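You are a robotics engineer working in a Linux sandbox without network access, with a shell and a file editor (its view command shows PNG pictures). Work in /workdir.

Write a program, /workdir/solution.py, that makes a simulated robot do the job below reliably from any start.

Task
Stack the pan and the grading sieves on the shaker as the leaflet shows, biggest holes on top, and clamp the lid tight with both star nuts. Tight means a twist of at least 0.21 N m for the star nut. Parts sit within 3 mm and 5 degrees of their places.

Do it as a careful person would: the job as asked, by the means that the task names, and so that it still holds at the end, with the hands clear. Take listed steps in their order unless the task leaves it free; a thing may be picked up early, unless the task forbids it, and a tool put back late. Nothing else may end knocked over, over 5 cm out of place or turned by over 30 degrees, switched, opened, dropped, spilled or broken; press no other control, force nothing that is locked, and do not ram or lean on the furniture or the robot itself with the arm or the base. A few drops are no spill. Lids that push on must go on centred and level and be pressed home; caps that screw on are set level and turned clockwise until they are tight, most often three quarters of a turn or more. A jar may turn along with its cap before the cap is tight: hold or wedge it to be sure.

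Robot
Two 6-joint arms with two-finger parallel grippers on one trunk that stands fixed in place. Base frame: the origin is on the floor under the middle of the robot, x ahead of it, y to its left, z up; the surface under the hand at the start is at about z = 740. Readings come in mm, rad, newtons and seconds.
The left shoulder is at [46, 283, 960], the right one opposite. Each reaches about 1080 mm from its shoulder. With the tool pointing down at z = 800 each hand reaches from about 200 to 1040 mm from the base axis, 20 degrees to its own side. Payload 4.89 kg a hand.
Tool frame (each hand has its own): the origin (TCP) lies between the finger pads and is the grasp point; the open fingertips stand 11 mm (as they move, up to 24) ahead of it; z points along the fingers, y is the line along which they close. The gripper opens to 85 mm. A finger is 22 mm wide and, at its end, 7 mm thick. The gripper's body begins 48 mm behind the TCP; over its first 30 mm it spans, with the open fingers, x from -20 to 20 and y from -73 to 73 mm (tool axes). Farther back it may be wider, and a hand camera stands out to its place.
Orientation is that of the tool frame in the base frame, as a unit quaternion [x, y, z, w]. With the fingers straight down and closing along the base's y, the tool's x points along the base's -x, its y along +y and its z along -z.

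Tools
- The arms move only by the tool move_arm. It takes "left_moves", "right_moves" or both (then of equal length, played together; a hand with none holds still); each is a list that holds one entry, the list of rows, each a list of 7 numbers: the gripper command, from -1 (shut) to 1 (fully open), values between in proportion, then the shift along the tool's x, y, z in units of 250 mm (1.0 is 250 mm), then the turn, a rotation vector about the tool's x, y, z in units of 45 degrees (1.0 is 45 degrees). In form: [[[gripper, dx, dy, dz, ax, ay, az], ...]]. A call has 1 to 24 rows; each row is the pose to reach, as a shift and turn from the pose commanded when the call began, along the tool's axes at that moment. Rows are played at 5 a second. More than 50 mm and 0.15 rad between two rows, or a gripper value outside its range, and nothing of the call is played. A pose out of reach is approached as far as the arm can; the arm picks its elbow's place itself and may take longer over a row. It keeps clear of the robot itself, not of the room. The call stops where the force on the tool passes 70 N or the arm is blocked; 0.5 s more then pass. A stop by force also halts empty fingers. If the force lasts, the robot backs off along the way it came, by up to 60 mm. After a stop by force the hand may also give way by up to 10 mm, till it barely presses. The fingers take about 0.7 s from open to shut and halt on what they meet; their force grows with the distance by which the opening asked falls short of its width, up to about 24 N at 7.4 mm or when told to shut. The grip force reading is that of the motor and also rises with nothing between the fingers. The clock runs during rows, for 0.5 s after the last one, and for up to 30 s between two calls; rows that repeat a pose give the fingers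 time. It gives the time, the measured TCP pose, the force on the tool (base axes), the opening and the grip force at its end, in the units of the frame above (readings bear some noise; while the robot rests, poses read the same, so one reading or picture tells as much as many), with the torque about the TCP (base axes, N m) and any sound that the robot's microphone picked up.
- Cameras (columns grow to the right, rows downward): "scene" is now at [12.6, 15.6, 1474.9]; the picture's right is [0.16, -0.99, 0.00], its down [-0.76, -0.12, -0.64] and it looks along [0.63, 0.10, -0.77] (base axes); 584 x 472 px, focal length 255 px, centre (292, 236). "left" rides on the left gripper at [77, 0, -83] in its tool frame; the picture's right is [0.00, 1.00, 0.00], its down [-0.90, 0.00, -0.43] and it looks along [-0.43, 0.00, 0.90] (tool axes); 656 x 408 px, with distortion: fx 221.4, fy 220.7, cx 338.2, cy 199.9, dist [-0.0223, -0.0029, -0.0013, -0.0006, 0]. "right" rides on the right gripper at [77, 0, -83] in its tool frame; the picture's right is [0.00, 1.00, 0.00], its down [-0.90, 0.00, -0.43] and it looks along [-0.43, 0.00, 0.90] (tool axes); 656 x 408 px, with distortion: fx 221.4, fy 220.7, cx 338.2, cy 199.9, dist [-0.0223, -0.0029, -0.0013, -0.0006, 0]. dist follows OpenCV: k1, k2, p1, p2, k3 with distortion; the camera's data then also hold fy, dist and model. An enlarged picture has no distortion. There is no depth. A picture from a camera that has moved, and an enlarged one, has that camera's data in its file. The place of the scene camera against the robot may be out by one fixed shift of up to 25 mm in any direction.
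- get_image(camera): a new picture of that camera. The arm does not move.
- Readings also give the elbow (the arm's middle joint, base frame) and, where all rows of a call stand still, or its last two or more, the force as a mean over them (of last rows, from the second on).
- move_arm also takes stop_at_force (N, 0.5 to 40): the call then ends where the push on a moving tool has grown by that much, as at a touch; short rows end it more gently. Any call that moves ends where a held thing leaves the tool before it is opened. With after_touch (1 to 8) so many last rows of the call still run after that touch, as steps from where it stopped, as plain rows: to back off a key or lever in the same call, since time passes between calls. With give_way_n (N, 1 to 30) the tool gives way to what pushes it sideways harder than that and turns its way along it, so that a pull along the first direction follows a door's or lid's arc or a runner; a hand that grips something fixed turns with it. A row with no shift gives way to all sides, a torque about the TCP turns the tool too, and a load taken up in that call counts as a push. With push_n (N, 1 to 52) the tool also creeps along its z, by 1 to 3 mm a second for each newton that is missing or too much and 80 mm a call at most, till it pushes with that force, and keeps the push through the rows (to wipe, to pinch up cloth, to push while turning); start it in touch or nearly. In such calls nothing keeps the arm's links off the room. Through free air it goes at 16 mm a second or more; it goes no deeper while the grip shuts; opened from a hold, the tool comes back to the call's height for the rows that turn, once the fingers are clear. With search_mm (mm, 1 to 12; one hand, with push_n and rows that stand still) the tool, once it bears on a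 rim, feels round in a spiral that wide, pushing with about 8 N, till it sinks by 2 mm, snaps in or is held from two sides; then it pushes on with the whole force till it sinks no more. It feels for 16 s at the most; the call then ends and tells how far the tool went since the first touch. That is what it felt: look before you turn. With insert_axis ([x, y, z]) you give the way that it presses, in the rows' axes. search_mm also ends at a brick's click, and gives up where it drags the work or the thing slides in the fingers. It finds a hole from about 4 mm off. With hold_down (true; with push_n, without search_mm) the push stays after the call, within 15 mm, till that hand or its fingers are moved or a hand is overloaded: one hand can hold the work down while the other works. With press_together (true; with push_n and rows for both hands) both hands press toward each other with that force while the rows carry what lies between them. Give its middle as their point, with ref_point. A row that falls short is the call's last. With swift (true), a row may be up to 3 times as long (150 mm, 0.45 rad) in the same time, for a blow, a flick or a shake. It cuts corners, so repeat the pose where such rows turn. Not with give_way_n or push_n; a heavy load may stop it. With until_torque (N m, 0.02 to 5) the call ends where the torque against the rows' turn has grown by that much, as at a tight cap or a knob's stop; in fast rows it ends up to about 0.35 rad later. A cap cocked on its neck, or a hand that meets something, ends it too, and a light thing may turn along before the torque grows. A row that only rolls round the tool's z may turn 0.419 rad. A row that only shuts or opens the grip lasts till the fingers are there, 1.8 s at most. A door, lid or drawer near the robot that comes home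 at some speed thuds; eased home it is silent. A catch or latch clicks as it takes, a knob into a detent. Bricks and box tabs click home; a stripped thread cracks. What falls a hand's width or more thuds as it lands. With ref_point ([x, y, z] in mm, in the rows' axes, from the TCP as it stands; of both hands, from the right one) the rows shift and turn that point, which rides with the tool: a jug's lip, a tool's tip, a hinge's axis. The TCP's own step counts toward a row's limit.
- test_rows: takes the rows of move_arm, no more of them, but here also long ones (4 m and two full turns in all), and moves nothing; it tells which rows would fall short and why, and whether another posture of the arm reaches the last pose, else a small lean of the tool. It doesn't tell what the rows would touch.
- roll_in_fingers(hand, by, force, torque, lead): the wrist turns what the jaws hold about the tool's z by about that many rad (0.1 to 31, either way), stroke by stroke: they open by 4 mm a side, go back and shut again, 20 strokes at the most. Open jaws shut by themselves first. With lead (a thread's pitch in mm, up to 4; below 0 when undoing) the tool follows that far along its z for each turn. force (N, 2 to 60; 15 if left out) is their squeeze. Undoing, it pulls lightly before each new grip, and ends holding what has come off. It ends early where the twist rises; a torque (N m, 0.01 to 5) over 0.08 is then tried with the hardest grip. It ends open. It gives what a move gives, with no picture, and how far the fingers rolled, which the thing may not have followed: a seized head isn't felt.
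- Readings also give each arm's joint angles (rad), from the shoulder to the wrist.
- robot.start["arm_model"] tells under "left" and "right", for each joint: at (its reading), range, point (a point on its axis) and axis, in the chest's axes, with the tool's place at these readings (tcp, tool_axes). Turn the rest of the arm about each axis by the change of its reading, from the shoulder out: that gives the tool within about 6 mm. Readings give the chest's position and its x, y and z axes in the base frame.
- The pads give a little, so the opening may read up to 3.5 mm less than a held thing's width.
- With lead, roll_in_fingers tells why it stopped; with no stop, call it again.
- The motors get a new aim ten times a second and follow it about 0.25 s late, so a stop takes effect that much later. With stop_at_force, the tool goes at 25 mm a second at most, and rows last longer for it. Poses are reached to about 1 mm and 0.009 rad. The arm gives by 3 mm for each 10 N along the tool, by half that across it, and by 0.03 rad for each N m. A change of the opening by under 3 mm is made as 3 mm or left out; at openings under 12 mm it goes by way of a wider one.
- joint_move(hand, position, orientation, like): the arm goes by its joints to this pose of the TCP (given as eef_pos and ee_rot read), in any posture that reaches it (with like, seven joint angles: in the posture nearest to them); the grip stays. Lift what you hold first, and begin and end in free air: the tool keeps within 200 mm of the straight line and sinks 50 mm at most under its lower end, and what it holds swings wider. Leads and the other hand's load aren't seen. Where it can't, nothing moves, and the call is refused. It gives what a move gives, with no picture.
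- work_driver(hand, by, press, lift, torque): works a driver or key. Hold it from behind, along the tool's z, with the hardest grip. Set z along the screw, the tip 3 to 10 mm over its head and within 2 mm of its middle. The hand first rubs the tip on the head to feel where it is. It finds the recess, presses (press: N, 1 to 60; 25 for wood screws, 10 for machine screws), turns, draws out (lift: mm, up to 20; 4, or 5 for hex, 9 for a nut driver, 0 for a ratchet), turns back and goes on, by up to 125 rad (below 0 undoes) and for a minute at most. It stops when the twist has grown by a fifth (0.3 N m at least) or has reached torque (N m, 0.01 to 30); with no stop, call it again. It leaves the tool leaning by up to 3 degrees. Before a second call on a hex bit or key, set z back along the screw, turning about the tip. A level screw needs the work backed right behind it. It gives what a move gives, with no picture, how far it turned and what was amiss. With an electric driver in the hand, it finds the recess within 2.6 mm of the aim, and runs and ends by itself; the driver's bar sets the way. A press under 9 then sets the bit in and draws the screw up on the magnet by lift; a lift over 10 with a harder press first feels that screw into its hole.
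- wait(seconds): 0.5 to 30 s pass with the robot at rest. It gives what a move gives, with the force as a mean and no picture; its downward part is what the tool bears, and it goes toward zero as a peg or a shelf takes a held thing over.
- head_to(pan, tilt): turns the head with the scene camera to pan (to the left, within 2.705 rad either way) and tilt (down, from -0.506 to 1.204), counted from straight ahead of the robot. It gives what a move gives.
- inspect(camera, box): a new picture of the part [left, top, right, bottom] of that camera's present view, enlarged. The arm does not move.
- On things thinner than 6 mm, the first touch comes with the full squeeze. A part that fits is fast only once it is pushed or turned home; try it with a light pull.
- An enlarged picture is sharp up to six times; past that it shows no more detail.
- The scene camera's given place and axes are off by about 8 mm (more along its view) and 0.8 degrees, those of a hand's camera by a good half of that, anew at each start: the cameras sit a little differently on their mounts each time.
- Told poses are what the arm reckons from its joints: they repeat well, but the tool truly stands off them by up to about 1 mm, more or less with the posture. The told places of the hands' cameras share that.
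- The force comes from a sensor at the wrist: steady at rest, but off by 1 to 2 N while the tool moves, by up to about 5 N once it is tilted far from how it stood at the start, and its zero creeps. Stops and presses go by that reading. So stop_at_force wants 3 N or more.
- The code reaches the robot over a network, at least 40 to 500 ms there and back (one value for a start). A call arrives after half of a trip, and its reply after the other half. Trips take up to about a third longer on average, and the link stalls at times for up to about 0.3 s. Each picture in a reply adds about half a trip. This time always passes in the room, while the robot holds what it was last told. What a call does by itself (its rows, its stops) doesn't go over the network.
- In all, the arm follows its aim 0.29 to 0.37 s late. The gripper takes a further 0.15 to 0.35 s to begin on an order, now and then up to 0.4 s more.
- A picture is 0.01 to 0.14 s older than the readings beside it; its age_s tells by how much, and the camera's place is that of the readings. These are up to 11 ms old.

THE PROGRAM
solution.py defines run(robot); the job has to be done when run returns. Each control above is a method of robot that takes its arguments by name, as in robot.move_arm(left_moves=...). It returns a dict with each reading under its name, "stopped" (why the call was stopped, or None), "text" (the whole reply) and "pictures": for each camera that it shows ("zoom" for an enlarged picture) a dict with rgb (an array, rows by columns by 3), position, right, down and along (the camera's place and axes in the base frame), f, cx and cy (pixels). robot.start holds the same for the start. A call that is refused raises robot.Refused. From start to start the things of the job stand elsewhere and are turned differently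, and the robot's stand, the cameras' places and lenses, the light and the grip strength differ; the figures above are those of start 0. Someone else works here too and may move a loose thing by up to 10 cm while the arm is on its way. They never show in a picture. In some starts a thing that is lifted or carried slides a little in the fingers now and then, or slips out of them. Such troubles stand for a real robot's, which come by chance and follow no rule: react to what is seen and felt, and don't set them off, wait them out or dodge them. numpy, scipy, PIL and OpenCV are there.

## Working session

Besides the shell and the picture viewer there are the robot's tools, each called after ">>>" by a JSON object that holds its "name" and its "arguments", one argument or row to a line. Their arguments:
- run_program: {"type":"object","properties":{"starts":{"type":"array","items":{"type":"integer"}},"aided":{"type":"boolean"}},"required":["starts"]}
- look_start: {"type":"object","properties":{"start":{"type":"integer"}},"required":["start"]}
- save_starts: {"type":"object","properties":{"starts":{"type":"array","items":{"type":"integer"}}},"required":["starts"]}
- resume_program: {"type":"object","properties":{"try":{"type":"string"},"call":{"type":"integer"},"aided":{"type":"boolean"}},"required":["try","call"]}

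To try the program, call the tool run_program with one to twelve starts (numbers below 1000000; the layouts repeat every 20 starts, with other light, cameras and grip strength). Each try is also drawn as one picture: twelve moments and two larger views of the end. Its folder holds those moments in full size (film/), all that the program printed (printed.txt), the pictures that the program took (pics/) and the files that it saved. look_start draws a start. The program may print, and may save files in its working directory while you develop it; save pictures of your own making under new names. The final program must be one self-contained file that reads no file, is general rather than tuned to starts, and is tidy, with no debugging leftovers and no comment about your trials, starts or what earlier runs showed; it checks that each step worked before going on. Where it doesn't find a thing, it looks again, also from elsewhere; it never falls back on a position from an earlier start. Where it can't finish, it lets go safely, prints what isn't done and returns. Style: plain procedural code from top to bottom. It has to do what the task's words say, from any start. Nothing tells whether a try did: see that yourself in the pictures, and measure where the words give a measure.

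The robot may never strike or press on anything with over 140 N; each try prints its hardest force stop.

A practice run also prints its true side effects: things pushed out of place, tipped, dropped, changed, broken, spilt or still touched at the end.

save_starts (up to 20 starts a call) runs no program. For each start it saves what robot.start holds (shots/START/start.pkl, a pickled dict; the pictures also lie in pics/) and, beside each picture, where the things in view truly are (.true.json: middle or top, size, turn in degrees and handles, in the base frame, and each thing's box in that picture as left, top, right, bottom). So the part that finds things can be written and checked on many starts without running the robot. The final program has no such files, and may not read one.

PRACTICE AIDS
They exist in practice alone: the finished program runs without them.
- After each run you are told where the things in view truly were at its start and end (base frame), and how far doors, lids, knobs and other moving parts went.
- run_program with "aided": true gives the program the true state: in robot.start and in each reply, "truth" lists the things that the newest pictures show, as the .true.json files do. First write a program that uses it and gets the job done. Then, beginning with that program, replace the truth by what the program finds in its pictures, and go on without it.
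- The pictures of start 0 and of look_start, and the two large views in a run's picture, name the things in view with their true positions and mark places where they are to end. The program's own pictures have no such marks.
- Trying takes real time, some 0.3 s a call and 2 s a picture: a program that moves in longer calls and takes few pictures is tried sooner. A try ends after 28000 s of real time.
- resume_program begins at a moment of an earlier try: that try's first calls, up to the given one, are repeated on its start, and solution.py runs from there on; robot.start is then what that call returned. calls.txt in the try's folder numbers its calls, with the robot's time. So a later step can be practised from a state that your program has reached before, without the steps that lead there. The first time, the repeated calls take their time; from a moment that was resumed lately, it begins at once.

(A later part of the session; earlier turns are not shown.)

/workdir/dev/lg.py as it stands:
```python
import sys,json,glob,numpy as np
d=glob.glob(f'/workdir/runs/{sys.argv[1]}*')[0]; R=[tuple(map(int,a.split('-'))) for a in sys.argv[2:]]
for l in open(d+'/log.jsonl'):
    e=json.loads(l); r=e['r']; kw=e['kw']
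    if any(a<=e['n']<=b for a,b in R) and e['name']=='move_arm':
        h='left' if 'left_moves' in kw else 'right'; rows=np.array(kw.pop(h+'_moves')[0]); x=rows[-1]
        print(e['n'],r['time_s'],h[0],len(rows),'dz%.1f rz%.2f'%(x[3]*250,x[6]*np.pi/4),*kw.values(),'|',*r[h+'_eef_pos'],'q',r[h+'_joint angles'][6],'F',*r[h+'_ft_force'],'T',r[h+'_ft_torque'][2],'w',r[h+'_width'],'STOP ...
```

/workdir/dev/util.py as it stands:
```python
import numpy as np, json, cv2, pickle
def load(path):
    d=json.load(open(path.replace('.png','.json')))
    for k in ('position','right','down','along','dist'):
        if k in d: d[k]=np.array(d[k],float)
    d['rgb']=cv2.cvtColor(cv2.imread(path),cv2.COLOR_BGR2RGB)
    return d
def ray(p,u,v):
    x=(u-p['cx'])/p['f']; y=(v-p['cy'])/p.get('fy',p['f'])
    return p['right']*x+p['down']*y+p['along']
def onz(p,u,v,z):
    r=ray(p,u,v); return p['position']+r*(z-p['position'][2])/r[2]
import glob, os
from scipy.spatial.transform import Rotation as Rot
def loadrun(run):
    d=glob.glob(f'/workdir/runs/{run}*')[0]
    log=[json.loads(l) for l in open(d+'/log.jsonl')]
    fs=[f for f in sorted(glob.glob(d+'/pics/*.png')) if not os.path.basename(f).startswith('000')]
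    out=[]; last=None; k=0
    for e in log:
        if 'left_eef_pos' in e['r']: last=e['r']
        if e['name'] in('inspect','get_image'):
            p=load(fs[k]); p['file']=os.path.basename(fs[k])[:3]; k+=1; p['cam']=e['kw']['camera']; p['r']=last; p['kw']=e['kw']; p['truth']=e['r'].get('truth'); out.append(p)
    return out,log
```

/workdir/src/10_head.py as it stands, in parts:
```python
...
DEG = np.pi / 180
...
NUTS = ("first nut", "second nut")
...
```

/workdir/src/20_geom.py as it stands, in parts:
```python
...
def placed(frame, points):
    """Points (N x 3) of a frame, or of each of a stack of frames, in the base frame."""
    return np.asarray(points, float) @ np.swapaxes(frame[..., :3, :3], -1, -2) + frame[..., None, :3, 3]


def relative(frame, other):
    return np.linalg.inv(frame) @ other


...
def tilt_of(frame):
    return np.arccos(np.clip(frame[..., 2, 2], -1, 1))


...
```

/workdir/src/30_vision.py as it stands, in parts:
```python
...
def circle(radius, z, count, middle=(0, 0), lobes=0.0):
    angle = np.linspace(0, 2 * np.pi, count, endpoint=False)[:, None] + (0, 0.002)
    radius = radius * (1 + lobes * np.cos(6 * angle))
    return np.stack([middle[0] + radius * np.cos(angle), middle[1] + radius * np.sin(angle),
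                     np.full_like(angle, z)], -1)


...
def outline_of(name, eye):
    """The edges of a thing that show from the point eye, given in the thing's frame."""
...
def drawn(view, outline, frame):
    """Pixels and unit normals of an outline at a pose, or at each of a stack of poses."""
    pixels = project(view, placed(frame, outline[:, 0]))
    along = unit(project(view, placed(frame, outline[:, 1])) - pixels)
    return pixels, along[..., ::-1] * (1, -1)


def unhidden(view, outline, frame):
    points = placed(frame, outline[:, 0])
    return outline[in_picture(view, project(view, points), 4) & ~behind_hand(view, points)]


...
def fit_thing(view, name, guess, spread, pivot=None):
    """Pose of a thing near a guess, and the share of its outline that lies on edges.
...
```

```bash
cd /workdir && cat dev/data.py; cat dev/mock.py; python3 dev/lg.py 011 160-200
```

```text
import sys,time; sys.path.insert(0,'/workdir/dev')
from util import *
np.set_printoptions(suppress=True,linewidth=200,precision=2)
for f in sorted(glob.glob('/workdir/src/*.py')): exec(compile(open(f).read(),f,'exec'))
NAMES=STACK+('lid','nut','nut')
def truth(s):
    T={}
    for c in('scene','left','right'):
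        for t in json.load(open(f'/workdir/shots/{s%20}/pics/000_{c}.true.json'))['things']: T.setdefault(tuple(t['centre']),t)
    L=[t for t in json.load(open(f'/workdir/shots/{s%20}/pics/000_scene.true.json'))['things'] if t['name'] in('catch pan','grading sieve','clamp lid')]
    assert len(L)==7
    return L+[t for t in T.values() if t['name']=='star nut']
NOM=pose([77,0,-83],Rot.from_matrix(np.array([[0,1,0],[-.9028,0,-.43],[-.43,0,.9028]]).T).as_rotvec())
def rawview(p):
    v=make_view(p,told_camera(p))
    if p['position'][2]<1400: v['tool']=v['camera']@np.linalg.inv(NOM); v['width']=85
    return v
def allviews():
    for s in range(20):
        d=pickle.load(open(f'/workdir/shots/{s}/start.pkl','rb'))
        for c in('scene','left','right'): yield s,c,rawview(d['pictures'][c])
    for d in sorted(glob.glob('/workdir/runs/010*')):
        for f in sorted(glob.glob(d+'/pics/00[4567]*.png')): yield int(d[-2:]),f.split('_')[-1][:-4],rawview(load(f))
"""Planning only: the arm teleports, the truth stands in for the pictures."""
from data import *
import data; G=data.__dict__
SH={}
class Rb:
    Refused=KeyError
    def __init__(s,st): s.start=st; s.now=dict(st); s.t=0; s.bad=[]
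    def move_arm(s,**kw):
        arm='left' if 'left_moves' in kw else 'right'; rows=np.array(kw[arm+'_moves'][0]); assert len(rows)<=24
        d=np.diff(np.vstack([np.zeros(7),rows]),axis=0); assert length(d[:,1:4]).max()*250<=50
        R=Rot.from_rotvec(np.vstack([np.zeros(3),rows[:,4:]])*45*DEG); m=(R[:-1].inv()*R[1:]).magnitude().max()
        assert m<=(.419 if not rows[:,4:6].any() else .15),m
        T=tool_of({'now':s.now},arm)@pose(rows[:,1:4]*250,rows[:,4:]*45*DEG)
        if posture(arm,T)['spare'].min()<-2: s.bad.append(('reach',arm,T[-1,:3,3],posture(arm,T)['spare'].min()))
        w=(rows[-1,0]+1)*42.5
        if w<1: w=3.5 if PARTS[s.cur] is SIEVE else 30
        s.t+=len(rows)*.2+.8
        s.now=dict(s.now,**{arm+'_eef_pos':T[-1,:3,3],arm+'_ee_rot':Rot.from_matrix(T[-1,:3,:3]).as_quat(),arm+'_width':w,'stopped':'x' if kw.get('stop_at_force')==8 and rows[-1,3]<0 else None})
        return s.now
def trial(s,shift=(0,0,0),verbose=False):
    st=pickle.load(open(f'/workdir/shots/{s}/start.pkl','rb')); rb=Rb(st); T=truth(s); ev=[]
    sh=np.mean([spot(rawview(st['pictures'][c]),'shaker',(720,40,740),200)[0][1] for c in('scene',)],0)
    k=[x[0] for c in('left','right') for x in [spot(rawview(st['pictures'][c]),'shaker',sh,60)] if x]
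    sh=np.round((max(k,key=lambda x:x[0])[1] if k else sh)/10)*10+shift-[10*(s==3),0,0]
    def survey(job):
        job['shaker']=pose(sh+(0,0,44)); job['back']=sh[0]+185
        for a in ARMS: job[a]['shaker']=job['shaker']; park(job,a)
        for a in ARMS: ev.append(sum(go_to_see(job,a,job['shaker'][:3,3],d,l,ARMS[a]*y) for d,l,y,_ in G['RING_VIEWS']))
        job['things']={n:pose(np.add((*t['centre'][:2],740),shift),(0,0,t['yaw']*DEG)) for n,t in zip(STACK+NUTS,T)}
        job['first places']=np.array([f[:3,3] for f in job['things'].values()]); ev.append(int(rb.t))
    def tk(job,arm,name,grasp):
        rb.cur=name; ev.append('%s:%s%s'%(name[:3],arm[0].upper(),'/%d'%round(tilt_of(grasp@DOWN)/DEG) if tilt_of(grasp@DOWN)>.05 else '')); return take(job,arm,name,grasp)
    def sa(job,arm):
        n=job[arm]['held']['name']; set_aside(job,arm); ev.append('aside%s'%(job['things'][n][:2,3]-sh[:2]).round())
    def rt(job,arm,goal,width):
        r=route(job,arm,goal,width)
        if r is None: ev.append('NOROUTE%s'%goal[:3,3].round())
        if verbose: print(arm,job[arm]['held'] and job[arm]['held']['name'],None if r is None else (r*[1,1,1,57,57,57]).round().astype(int).tolist())
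        return r
    def se(job,name): raise RuntimeError('search '+name)
    G.update(survey=survey,locate=lambda *a:True,check_hold=lambda *a:True,sits_right=lambda *a:True,aim_at_post=lambda j,a,s:s,tighten=lambda *a:.33,take=tk,set_aside=sa,route=rt,search=se,print=lambda *a:ev.append(a) if 'holds' not in a[0] and 'Not done' not in a[0] else 0)
    t=time.time(); run(rb); print(s,sh[:2],'%ds cpu %ds'%(rb.t,time.time()-t),*ev,rb.bad[:3])
if __name__=='__main__':
    for s in (map(int,sys.argv[1:]) if sys.argv[1:] else range(20)): trial(s,verbose=len(sys.argv)==2)
160 290.8 r 6 dz-69.7 rz0.01 | 809.2 -43.8 833.4 q -1.101 F -0.6 0.1 0.0 T 0.0 w 30.4 
161 293.9 r 11 dz-190.9 rz-0.17 | 609.7 20.2 1025.8 q -1.084 F -0.1 0.0 0.3 T 0.01 w 30.4 
164 296.7 r 5 dz1.7 rz-0.01 | 669.9 18.8 1023.4 q -1.138 F -0.5 0.4 -0.1 T 0.0 w 30.4 
166 298.7 r 3 dz9.4 rz0.00 | 669.6 19.7 1014.3 q -1.14 F -0.3 0.2 0.2 T 0.02 w 30.4 
167 300.6 r 9 dz13.8 rz0.00 4 | 669.8 18.9 1007.7 q -1.141 F -0.4 0.2 1.4 T 0.02 w 30.4 STOP
168 304.9 r 4 dz0.0 rz0.00 5 3 [0.025499627598194997, -0.014028118410603455, 0.9995764007249325] | 670.2 21.2 1000.5 q -1.14 F 0.2 0.2 1.5 T 0.03 w 30.4 STOP
169 306.9 r 3 dz0.0 rz0.00 | 670.2 21.2 1000.5 q -1.14 F -0.4 -0.1 0.8 T 0.03 w 44.5 
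170 308.3 r 3 dz-3.4 rz-0.00 | 669.4 19.3 1003.5 q -1.133 F -0.4 0.0 0.1 T 0.01 w 44.5 
171 309.7 r 3 dz0.0 rz0.00 | 669.4 19.3 1003.5 q -1.133 F -0.5 0.0 0.3 T 0.01 w 44.5 
172 311.6 r 5 dz-0.0 rz-1.48 | 669.5 19.4 1003.7 q -2.616 F -0.1 0.3 0.2 T 0.0 w 44.5 
173 313.4 r 3 dz0.0 rz0.00 | 669.5 19.6 1003.8 q -2.616 F 0.0 0.9 0.6 T 0.03 w 30.7 
174 317.5 r 15 dz1.0 rz5.24 3 | 669.8 19.2 1002.8 q 2.625 F -0.4 0.5 3.3 T 0.05 w 30.7 
175 319.8 r 7 dz-4.5 rz0.00 8 | 669.8 19.2 1002.8 q 2.621 F -1.0 0.0 -7.2 T 0.0 w 30.7 
176 321.2 r 3 dz0.0 rz0.00 | 669.8 19.2 1002.8 q 2.621 F -1.2 0.2 -7.6 T 0.03 w 30.7 
177 323.4 r 3 dz0.0 rz0.00 | 669.8 19.2 1002.8 q 2.62 F -0.1 -0.1 0.5 T 0.01 w 44.0 
178 327.0 r 14 dz-0.0 rz-5.24 | 669.6 19.6 1006.6 q -2.611 F 0.0 0.4 0.2 T 0.0 w 44.0 
179 328.4 r 3 dz2.8 rz-0.00 | 669.6 18.5 1003.9 q -2.616 F -0.3 0.2 0.2 T 0.03 w 44.0 
180 330.4 r 3 dz0.0 rz0.00 | 669.7 19.5 1004.2 q -2.616 F -0.3 2.8 2.2 T 0.02 w 30.7 
181 334.7 r 15 dz1.0 rz5.24 3 | 669.9 19.5 1002.8 q 2.621 F -0.5 3.1 2.6 T 0.05 w 30.7 
182 336.9 r 7 dz-4.5 rz0.00 8 | 669.9 19.5 1002.9 q 2.621 F 0.5 3.8 -5.3 T 0.05 w 30.7 
183 338.3 r 3 dz0.1 rz0.00 | 669.8 19.5 1002.9 q 2.621 F 0.5 3.8 -5.1 T 0.05 w 30.7 
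184 340.5 r 3 dz0.0 rz0.00 | 669.8 19.6 1002.9 q 2.621 F -0.1 0.1 0.4 T 0.02 w 44.0 
185 344.1 r 14 dz-0.0 rz-5.24 | 670.1 18.5 1006.0 q -2.623 F -0.2 0.0 0.7 T 0.0 w 44.0 
186 345.6 r 3 dz2.2 rz0.00 | 670.1 19.8 1004.1 q -2.621 F -0.5 -0.1 0.4 T 0.01 w 44.0 
187 347.5 r 3 dz0.0 rz0.00 | 670.1 19.8 1004.2 q -2.621 F -0.7 -0.1 0.4 T 0.02 w 30.7 
188 351.7 r 15 dz1.0 rz5.24 3 | 670.0 19.5 1002.8 q 2.62 F -0.8 0.1 2.6 T 0.03 w 30.7 
189 353.7 r 7 dz-4.5 rz0.00 8 | 670.1 19.5 1002.8 q 2.62 F -1.2 -0.3 0.4 T 0.04 w 30.7 STOP
190 355.1 r 3 dz0.0 rz0.00 | 670.0 19.5 1002.8 q 2.618 F -0.6 0.1 0.3 T 0.07 w 30.7 
191 356.9 r 3 dz0.0 rz0.00 | 670.0 19.6 1002.9 q 2.618 F -0.2 0.2 0.0 T 0.02 w 44.0 
192 360.6 r 14 dz-0.0 rz-5.24 | 670.0 19.8 1003.0 q -2.618 F -0.2 0.4 0.4 T 0.01 w 44.0 
193 362.4 r 3 dz0.0 rz0.00 | 670.0 19.6 1003.1 q -2.618 F -0.5 -0.7 0.5 T 0.04 w 30.7 
194 366.2 r 15 dz1.0 rz5.24 0.12 | 670.0 19.5 1002.2 q 2.62 F -0.4 -0.1 0.7 T 0.04 w 30.7 
195 368.0 r 3 dz0.0 rz0.00 | 670.0 19.5 1002.2 q 2.62 F -0.2 0.1 0.8 T 0.02 w 44.0 
196 371.6 r 14 dz-0.0 rz-5.24 | 669.9 19.8 1002.3 q -2.616 F -0.6 -0.3 -0.1 T 0.01 w 44.0 
197 373.6 r 3 dz0.0 rz0.00 | 669.9 19.6 1002.4 q -2.615 F -0.5 -1.2 0.5 T 0.04 w 30.7 
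198 377.4 r 15 dz1.0 rz5.24 0.12 | 669.8 19.4 1001.5 q 2.62 F 0.0 0.0 0.5 T 0.01 w 30.7 
199 379.3 r 3 dz0.0 rz0.00 | 669.8 19.4 1001.5 q 2.62 F 0.0 0.1 0.3 T 0.01 w 44.0 
200 382.9 r 14 dz-0.0 rz-5.24 | 670.0 19.7 1000.8 q -2.616 F -0.2 0.5 0.5 T 0.03 w 44.0 
```

```bash
cd /workdir/dev && cat > ov.py <<'E'
from data import *
def fits(run):
    d=glob.glob(f'/workdir/runs/{run}*')[0]; f=open(d+'/fits.pkl','rb')
    ns=[e['n'] for e in map(json.loads,open(d+'/log.jsonl')) if e['name'] in('inspect','get_image')]
    ps=[p for p in sorted(glob.glob(d+'/pics/*.png')) if '/000_' not in p]
    zs=[p for p in ps if 'zoom' in p]; zn=[e['n'] for e in map(json.loads,open(d+'/log.jsonl')) if e['name']=='inspect']
    M=dict(zip(zn,zs))
    while True:
        try: n,v,a,r=pickle.load(f)
        except EOFError: return
        if n in M: v=dict(v,edges={}); v['rgb']=cv2.imread(M[n])[...,::-1].copy(); yield n,v,a,r
def overlay(v,name,F):
    im=v['rgb'][...,::-1].copy(); im=(255*(im/255.)**.6).astype(np.uint8); o=unhidden(v,outline_of(name,relative(F,v['camera'])[:3,3]),F)
    for u in drawn(v,o,F)[0]: cv2.circle(im,tuple((u*16).astype(int).tolist()),12,(255,0,255),-1,cv2.LINE_AA,4)
    return im
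def sheet(ims,cols=3,scale=1):
    def box(i):
        k=min(656/i.shape[1],410/i.shape[0]); i=cv2.resize(i,None,fx=k,fy=k,interpolation=cv2.INTER_AREA)[:410,:656]; o=np.zeros((410,656,3),np.uint8); o[:i.shape[0],:i.shape[1]]=i; return o
    ims=[box(i) for i in ims]; ims+=[ims[0]*0]*(-len(ims)%cols)
    cv2.imwrite('/tmp/a.png',cv2.resize(np.vstack([np.hstack(ims[k:k+cols]) for k in range(0,len(ims),cols)]),None,fx=scale,fy=scale,interpolation=cv2.INTER_AREA))
if __name__=='__main__':
    import os
    if os.path.exists('/tmp/a.png'): os.remove('/tmp/a.png')
    ids=list(map(int,sys.argv[2:])); D={n:overlay(v,a[0],r[0]) for n,v,a,r in fits(sys.argv[1]) if n in ids}
    sheet(list(D.values()),min(len(D),3 if len(D)!=4 else 2),.9)
E
python3 ov.py 011 153 156 162 163 165 215 && echo ok; ls ../runs/011_start0/pics/*.png | wc -l; grep -c -E "inspect|get_image" ../runs/011_start0/calls.txt
```

```text
ok
68
65
```

View /tmp/a.png

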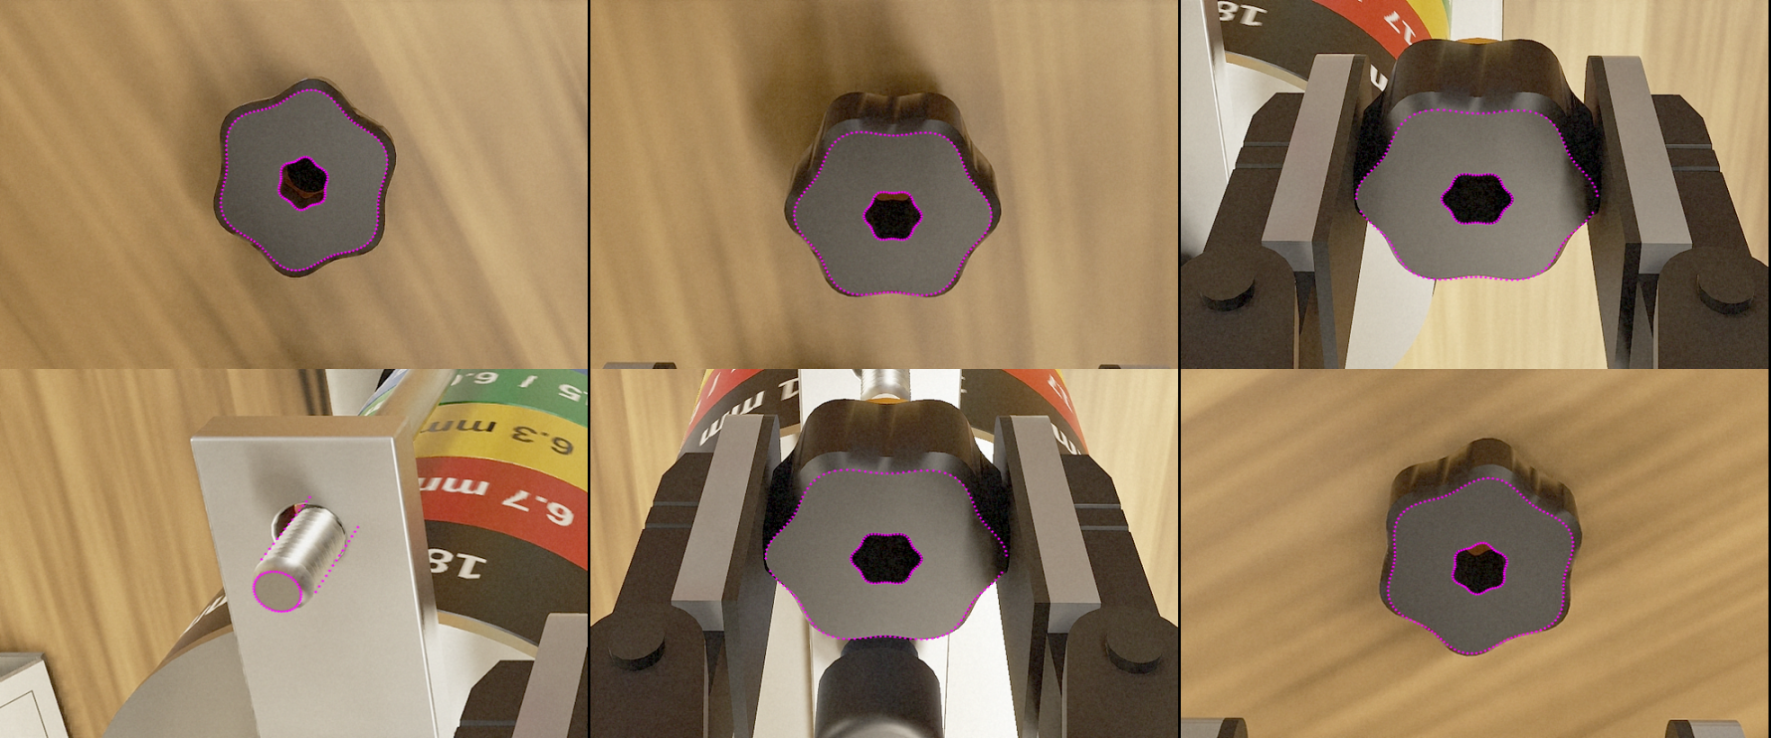

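```bash
cd /workdir/dev && cat > /tmp/t.py <<'E'
import sys; sys.path.insert(0,'/workdir/dev')
from ov import *
import data
F=[x for x in fits('011') if x[2][0] in NUTS+('post',)]
L={e['n']:e for e in map(json.loads,open('/workdir/runs/011_start0/log.jsonl'))}
o0=data.outline_of
for R,lob in((13.85,.065),(13.63,.064),(13.55,.065),(13.48,.075)):
    print(R,lob)
    data.outline_of=lambda name,eye: np.concatenate([circle(R,20,132,lobes=lob),circle(4.05*R/13.85,20,66,lobes=lob)]) if name in NUTS else o0(name,eye)
    for n,v,a,r in F:
        if a[0]=='post': continue
        f,q=data.fit_thing(v,*a)
        t=min(L[n]['r']['truth'],key=lambda t:np.linalg.norm(np.array(t['centre'])-f[:3,3]))
        print(' ',n,f[:3,3],round(tilt_of(f)/DEG,1),round(q,2),'mid',placed(f,[[0,0,10]])[0],t['centre'],t['foot_top_z'],t['tilt'])
for PR in (4,3.7,3.5,3.4,3.2):
  data.POST_RADIUS=PR
  for n,v,a,r in F:
    if a[0]=='post':
        f,q=data.fit_thing(v,*a); print(PR,n,f[:3,3],round(q,2))
E
python3 /tmp/t.py
```

```text
13.85 0.065
  153 [809.29 -45.37 736.53] 0.0 1.0 mid [809.29 -45.37 746.53] [809.0, -45.0, 750.0] [740.0, 760.0] 0
  156 [809.07 -43.38 736.44] 1.2 0.9 mid [809.02 -43.59 746.44] [809.0, -45.0, 750.0] [740.0, 760.0] 0
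  162 [ 609.75   20.13 1000.34] 1.2 0.82 mid [ 609.67   20.33 1010.34] [610.0, 19.0, 1012.0] [1002.0, 1023.0] 1
  165 [669.68  18.74 998.18] 0.4 0.84 mid [ 669.63   18.8  1008.18] [670.0, 17.0, 1010.0] [1000.0, 1020.0] 0
  215 [828.48   7.44 736.74] 0.9 0.87 mid [828.43   7.59 746.74] [827.0, 9.0, 750.0] [740.0, 760.0] 0
  221 [609.56 158.12 999.57] 0.6 0.88 mid [ 609.47  158.08 1009.57] [609.0, 160.0, 1012.0] [1001.0, 1022.0] 1
  224 [670.31 160.03 998.69] 0.3 0.86 mid [ 670.34  159.99 1008.69] [670.0, 162.0, 1011.0] [1001.0, 1021.0] 0
13.63 0.064
  153 [808.94 -45.59 739.16] 0.0 1.0 mid [808.94 -45.59 749.16] [809.0, -45.0, 750.0] [740.0, 760.0] 0
  156 [808.89 -44.5  738.86] 1.4 0.9 mid [808.85 -44.74 748.86] [809.0, -45.0, 750.0] [740.0, 760.0] 0
  162 [ 609.72   18.83 1001.83] 1.2 0.81 mid [ 609.65   19.03 1011.83] [610.0, 19.0, 1012.0] [1002.0, 1023.0] 1
  165 [669.72  17.55 999.52] 0.4 0.82 mid [ 669.66   17.59 1009.52] [670.0, 17.0, 1010.0] [1000.0, 1020.0] 0
  215 [827.33   8.03 739.37] 1.0 0.86 mid [827.27   8.18 749.37] [827.0, 9.0, 750.0] [740.0, 760.0] 0
  221 [ 609.57  159.36 1001.  ] 0.6 0.88 mid [ 609.48  159.32 1011.  ] [609.0, 160.0, 1012.0] [1001.0, 1022.0] 1
  224 [ 670.33  161.23 1000.1 ] 0.2 0.83 mid [ 670.37  161.21 1010.1 ] [670.0, 162.0, 1011.0] [1001.0, 1021.0] 0
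13.55 0.065
  153 [808.84 -45.66 739.99] 0.0 1.0 mid [808.84 -45.66 749.99] [809.0, -45.0, 750.0] [740.0, 760.0] 0
  156 [808.83 -44.95 739.78] 1.4 0.9 mid [808.78 -45.19 749.78] [809.0, -45.0, 750.0] [740.0, 760.0] 0
  162 [ 609.74   18.34 1002.36] 1.3 0.84 mid [ 609.66   18.55 1012.36] [610.0, 19.0, 1012.0] [1002.0, 1023.0] 1
  165 [ 669.71   17.08 1000.04] 0.4 0.82 mid [ 669.65   17.12 1010.04] [670.0, 17.0, 1010.0] [1000.0, 1020.0] 0
  215 [827.05   8.17 740.11] 1.1 0.87 mid [826.97   8.34 750.11] [827.0, 9.0, 750.0] [740.0, 760.0] 0
  221 [ 609.57  159.79 1001.51] 0.6 0.88 mid [ 609.48  159.76 1011.5 ] [609.0, 160.0, 1012.0] [1001.0, 1022.0] 1
  224 [ 670.36  161.69 1000.61] 0.2 0.84 mid [ 670.38  161.66 1010.61] [670.0, 162.0, 1011.0] [1001.0, 1021.0] 0
13.48 0.075
  153 [808.75 -45.71 740.67] 0.0 1.0 mid [808.75 -45.71 750.67] [809.0, -45.0, 750.0] [740.0, 760.0] 0
  156 [808.68 -45.74 740.64] 0.4 0.86 mid [808.67 -45.82 750.64] [809.0, -45.0, 750.0] [740.0, 760.0] 0
  162 [ 609.61   17.85 1002.86] 1.4 0.83 mid [ 609.58   18.09 1012.86] [610.0, 19.0, 1012.0] [1002.0, 1023.0] 1
  165 [ 669.56   16.58 1000.54] 0.4 0.85 mid [ 669.57   16.64 1010.54] [670.0, 17.0, 1010.0] [1000.0, 1020.0] 0
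  215 [827.08   8.18 740.5 ] 1.5 0.85 mid [826.91   8.39 750.5 ] [827.0, 9.0, 750.0] [740.0, 760.0] 0
  221 [ 609.54  160.28 1002.02] 0.6 0.9 mid [ 609.46  160.22 1012.02] [609.0, 160.0, 1012.0] [1001.0, 1022.0] 1
  224 [ 670.39  162.13 1001.09] 0.3 0.9 mid [ 670.4   162.08 1011.09] [670.0, 162.0, 1011.0] [1001.0, 1021.0] 0
4 163 [669.76  19.18 984.82] 0.74
4 222 [669.82 160.14 984.82] 0.66
3.7 163 [669.8   19.14 984.82] 0.58
3.7 222 [669.81 160.12 984.82] 0.59
3.5 163 [669.76  19.18 984.82] 0.61
3.5 222 [669.82 160.13 984.82] 0.62
3.4 163 [669.76  19.18 984.82] 0.59
3.4 222 [669.8  160.12 984.82] 0.62
3.2 163 [669.74  19.2  984.82] 0.58
3.2 222 [669.79 160.12 984.82] 0.58
```

```bash
cd /workdir && grep -n -E "tighten|run_down|start_thread" runs/011_start0/trace.txt | cut -c1-100; python3 dev/lg.py 011 255-285 | cut -c1-130; echo ...; python3 dev/lg.py 011 405-447 | cut -c1-130
```

```text
190: 308.3 #170 > start_thread ( right first nut)
195: 355.1 #190 start_thread ( right first nut) -> None  
196: 355.1 #190 > run_down ( right first nut 969.82)
203: 409.9 #210 run_down ( right first nut 969.82) -> True  
224: 443.9 #229 > start_thread ( right second nut)
229: 492.6 #249 start_thread ( right second nut) -> None  
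230: 492.6 #249 > run_down ( right second nut 968.52)
236: 544.5 #266 run_down ( right second nut 968.52) -> True  
237: 544.5 #266 > tighten ( right second nut)
526: 708.6 #421 tighten ( right second nut) -> 0.48  
528: 717.5 #426 > tighten ( right first nut)
533: 729.2 #434 tighten ( right first nut) -> 0.32  
535: 738.9 #439 > tighten ( right second nut)
537: 744.7 #443 tighten ( right second nut) -> 0.40  
255 509.3 r 14 dz-0.0 rz-5.23 | 669.7 159.6 1001.8 q -2.62 F -0.3 0.4 0.1 T 0.01 w 44.0 
256 511.1 r 3 dz0.0 rz0.00 | 669.6 159.6 1002.0 q -2.618 F -0.1 0.3 0.3 T -0.02 w 30.7 
257 517.3 r 15 dz1.0 rz5.24 0.12 | 670.0 159.5 1000.9 q 2.62 F -0.6 -0.2 0.4 T 0.02 w 30.7 
258 519.2 r 3 dz0.0 rz0.00 | 670.0 159.5 1000.9 q 2.62 F -0.7 0.2 0.4 T 0.02 w 44.0 
259 522.8 r 14 dz-0.0 rz-5.24 | 669.7 159.4 1000.5 q -2.618 F -0.4 -0.2 0.0 T 0.02 w 44.0 
260 524.8 r 3 dz0.0 rz0.00 | 669.6 159.7 1000.6 q -2.62 F -0.4 0.0 0.3 T 0.03 w 30.7 
261 530.6 r 15 dz1.0 rz5.24 0.12 | 669.9 159.2 999.6 q 2.613 F -0.2 0.4 0.8 T 0.02 w 30.7 
262 532.4 r 3 dz0.0 rz0.00 | 670.0 159.2 999.6 q 2.613 F 0.0 0.3 0.6 T 0.02 w 44.0 
263 536.0 r 14 dz-0.0 rz-5.23 | 669.8 159.2 1000.0 q -2.616 F -0.2 0.2 0.3 T 0.01 w 44.0 
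264 537.4 r 3 dz0.3 rz0.00 | 669.7 160.4 999.5 q -2.616 F -0.3 0.3 0.3 T 0.01 w 44.0 
265 539.4 r 3 dz0.0 rz0.00 | 669.8 159.8 999.8 q -2.616 F -1.0 -2.4 0.4 T 0.02 w 30.7 
266 544.5 r 15 dz1.0 rz5.24 0.12 | 670.7 159.3 999.0 q 1.155 F -0.3 -0.5 0.4 T -0.08 w 30.7 STOP
267 546.3 r 3 dz0.0 rz0.00 | 670.7 159.3 999.0 q 1.141 F -0.5 0.3 0.6 T 0.02 w 44.0 
268 549.3 r 11 dz-0.0 rz-3.76 | 670.8 159.2 998.9 q -2.618 F -0.6 0.2 0.6 T 0.01 w 44.0 
269 550.7 r 3 dz-0.0 rz0.00 | 669.3 160.2 999.1 q -2.615 F -0.3 -0.2 0.5 T 0.01 w 44.0 
270 552.7 r 3 dz0.0 rz0.00 | 669.6 159.6 999.3 q -2.615 F -0.8 -3.1 0.4 T 0.02 w 31.2 
271 554.1 r 3 dz0.0 rz0.20 | 669.6 159.7 999.2 q -2.417 F -0.7 -3.1 0.4 T 0.08 w 31.2 
272 555.4 r 15 dz1.0 rz5.04 0.12 | 669.0 160.5 999.0 q -1.833 F -2.3 0.5 0.6 T -0.11 w 30.7 STOP
273 556.4 r 13 dz0.9 rz4.45 0.12 | 669.1 160.6 999.0 q -1.742 F -2.0 0.3 1.0 T -0.08 w 30.7 STOP
274 557.6 r 13 dz0.9 rz4.36 0.12 | 669.2 160.6 999.0 q -1.691 F 0.0 -0.1 0.5 T -0.09 w 30.7 STOP
275 558.6 r 13 dz0.9 rz4.31 0.12 | 669.2 160.6 999.0 q -1.689 F -0.4 0.1 0.9 T -0.13 w 30.7 STOP
276 559.6 r 13 dz0.9 rz4.31 0.12 | 669.2 160.6 998.9 q -1.646 F -0.3 -0.2 0.2 T -0.12 w 30.7 STOP
277 560.5 r 13 dz0.8 rz4.26 0.12 | 669.3 160.7 998.9 q -1.604 F -0.1 0.4 0.7 T -0.14 w 30.7 STOP
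278 561.5 r 13 dz0.8 rz4.22 0.12 | 669.3 160.7 998.9 q -1.55 F -0.6 0.0 0.1 T -0.12 w 30.7 STOP
279 562.5 r 13 dz0.8 rz4.17 0.12 | 669.4 160.7 998.9 q -1.503 F -0.3 0.1 0.8 T -0.13 w 30.7 STOP
280 563.5 r 13 dz0.8 rz4.12 0.12 | 669.4 160.8 998.9 q -1.473 F -0.5 0.3 0.2 T -0.13 w 30.7 STOP
281 564.5 r 12 dz0.8 rz4.09 0.12 | 669.5 160.8 998.9 q -1.407 F -0.2 0.0 0.6 T -0.14 w 30.7 STOP
282 565.5 r 12 dz0.8 rz4.02 0.12 | 669.5 160.8 998.9 q -1.354 F -0.1 0.1 0.9 T -0.12 w 30.7 STOP
283 566.5 r 12 dz0.8 rz3.97 0.12 | 669.8 160.8 999.0 q -1.292 F -0.5 0.4 0.7 T -0.12 w 30.7 STOP
284 567.5 r 12 dz0.8 rz3.91 0.12 | 669.8 160.8 999.0 q -1.293 F -0.2 0.2 0.2 T -0.15 w 30.7 STOP
285 568.5 r 12 dz0.8 rz3.91 0.12 | 669.8 160.8 999.0 q -1.265 F 0.2 0.1 0.8 T -0.17 w 30.7 STOP
...
405 685.8 r 3 dz0.1 rz0.26 0.12 | 670.0 159.3 1000.7 q 2.393 F 1.0 0.0 0.2 T -0.27 w 30.4 STOP
406 686.8 r 3 dz0.0 rz0.22 0.12 | 670.0 159.3 1000.7 q 2.409 F -1.6 0.3 1.0 T -0.26 w 30.4 STOP
407 687.8 r 3 dz0.0 rz0.21 0.12 | 670.0 159.3 1000.7 q 2.431 F -0.9 0.2 0.6 T -0.27 w 30.4 STOP
408 688.8 r 3 dz0.0 rz0.19 0.12 | 670.0 159.3 1000.7 q 2.457 F 0.0 -0.2 0.3 T -0.29 w 30.4 STOP
409 689.8 r 3 dz0.0 rz0.16 0.12 | 670.0 159.3 1000.7 q 2.477 F 0.3 0.0 0.1 T -0.3 w 30.4 STOP
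410 690.8 r 3 dz0.0 rz0.14 0.12 | 670.0 159.3 1000.7 q 2.498 F 0.1 -0.4 0.2 T -0.29 w 30.4 STOP
411 691.8 r 3 dz0.0 rz0.12 0.12 | 670.0 159.3 1000.7 q 2.513 F -0.2 0.6 0.1 T -0.26 w 30.4 STOP
412 692.9 r 3 dz0.0 rz0.11 0.12 | 670.0 159.3 1000.7 q 2.527 F -0.2 -0.3 0.8 T -0.25 w 30.4 STOP
413 694.7 r 3 dz0.0 rz0.00 | 669.9 159.3 1000.7 q 2.515 F -0.4 -0.1 0.2 T 0.02 w 44.0 
414 698.3 r 14 dz-0.0 rz-5.13 | 669.8 159.5 1001.0 q -2.616 F -0.4 0.4 0.4 T 0.03 w 44.0 
415 699.7 r 3 dz2.1 rz0.00 | 669.5 160.1 998.8 q -2.611 F -0.2 -0.2 0.4 T 0.04 w 44.0 
416 701.5 r 3 dz0.0 rz0.00 | 669.6 159.7 999.3 q -2.611 F -0.1 -2.4 0.8 T 0.04 w 31.2 
417 703.0 r 3 dz0.0 rz0.20 | 669.7 159.8 999.1 q -2.417 F -3.0 -2.0 0.9 T 0.2 w 31.2 
418 704.4 r 3 dz0.0 rz0.11 | 669.8 159.7 999.1 q -2.314 F 0.2 -0.5 0.3 T 0.34 w 31.7 
419 705.8 r 3 dz0.0 rz0.11 | 669.7 159.8 999.1 q -2.201 F -0.2 0.3 0.1 T 0.25 w 31.7 
420 707.2 r 3 dz0.0 rz0.11 | 669.7 159.8 999.1 q -2.086 F -0.4 0.0 0.1 T 0.15 w 30.7 
421 708.6 r 3 dz0.0 rz0.11 | 669.2 160.2 999.1 q -1.99 F -1.5 0.9 0.9 T 0.52 w 30.7 
422 710.4 r 3 dz0.0 rz0.00 | 670.2 160.1 999.1 q -1.972 F -0.4 -0.2 0.3 T 0.02 w 44.0 
423 711.8 r 3 dz-45.0 rz0.00 | 669.9 159.2 1044.2 q -1.972 F -0.5 0.3 0.0 T 0.0 w 44.0 
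424 713.9 r 6 dz1.2 rz-0.49 | 669.6 19.6 1042.5 q -2.62 F -0.4 0.5 0.1 T 0.01 w 44.0 
425 715.3 r 3 dz22.6 rz0.00 | 669.8 18.9 1019.7 q -2.618 F -0.3 -0.1 0.5 T 0.03 w 44.0 
426 717.5 r 7 dz21.8 rz0.00 8 | 670.5 20.2 998.0 q -2.618 F -0.5 0.0 0.7 T 0.03 w 44.0 
427 718.9 r 3 dz0.0 rz0.00 | 670.5 20.1 998.0 q -2.618 F -0.2 0.1 0.6 T 0.01 w 44.0 
428 720.1 r 2 dz0.0 rz0.00 | 670.5 20.1 998.0 q -2.618 F -0.4 0.1 0.7 T 0.02 w 44.0 
429 721.5 r 3 dz0.1 rz-0.00 | 669.7 19.0 997.9 q -2.62 F -0.2 0.1 0.4 T 0.04 w 44.0 
430 723.5 r 3 dz0.0 rz0.00 | 669.7 19.5 998.1 q -2.62 F 0.3 2.7 0.4 T 0.09 w 30.7 
431 724.9 r 3 dz0.0 rz0.20 | 669.2 19.7 998.0 q -2.426 F -0.2 3.8 0.1 T 0.27 w 31.7 
432 726.4 r 3 dz0.0 rz0.11 | 669.2 19.8 998.0 q -2.314 F -0.1 3.6 0.3 T 0.14 w 31.7 
433 727.8 r 3 dz0.0 rz0.11 | 669.3 19.9 997.9 q -2.201 F -0.1 3.8 0.2 T 0.15 w 31.2 
434 729.2 r 3 dz0.0 rz0.11 | 669.4 20.3 997.9 q -2.096 F -0.4 3.7 0.3 T 0.36 w 30.4 
435 731.4 r 3 dz0.0 rz0.00 | 669.4 20.4 998.0 q -2.094 F -0.2 -0.2 0.4 T 0.03 w 44.0 
436 732.8 r 3 dz-45.0 rz-0.00 | 669.3 18.9 1042.8 q -2.089 F 0.0 -0.1 0.2 T 0.0 w 44.0 
437 735.2 r 8 dz-1.4 rz-0.69 | 670.2 160.2 1044.0 q -2.62 F -0.4 0.1 0.1 T 0.0 w 44.0 
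438 736.7 r 3 dz23.1 rz0.00 | 669.3 160.0 1021.3 q -2.618 F -0.4 -0.1 -0.1 T 0.03 w 44.0 
439 738.9 r 7 dz22.4 rz-0.00 8 | 670.1 160.2 998.3 q -2.618 F -0.5 0.1 0.6 T 0.01 w 44.0 
440 740.3 r 3 dz0.0 rz0.00 | 670.1 160.2 998.3 q -2.618 F -0.5 0.1 0.6 T 0.01 w 44.0 
441 741.5 r 2 dz-0.0 rz-0.00 | 670.1 160.2 998.3 q -2.618 F -0.4 0.1 0.6 T 0.01 w 44.0 
442 743.3 r 3 dz0.0 rz0.00 | 670.1 159.7 998.4 q -2.618 F -0.6 -3.5 1.1 T -0.02 w 30.7 
443 744.7 r 3 dz0.0 rz0.20 | 670.5 159.5 998.4 q -2.429 F 2.9 -0.5 0.4 T 0.41 w 31.2 
444 746.6 r 3 dz0.0 rz0.00 | 670.3 159.6 998.5 q -2.421 F -0.4 -0.2 0.6 T 0.03 w 44.5 
445 748.0 r 3 dz-45.0 rz-0.00 | 669.7 160.0 1043.7 q -2.419 F 0.0 -0.1 -0.2 T 0.01 w 44.5 
446 751.4 r 13 dz-8.7 rz1.71 | 511.5 -202.0 1052.9 q -1.134 F -0.7 0.2 0.1 T 0.02 w 44.0 
447 754.6 r 12 dz-7.9 rz1.31 | 389.9 -479.6 1061.9 q -0.588 F -0.5 0.0 0.0 T 0.01 w 44.5 
```

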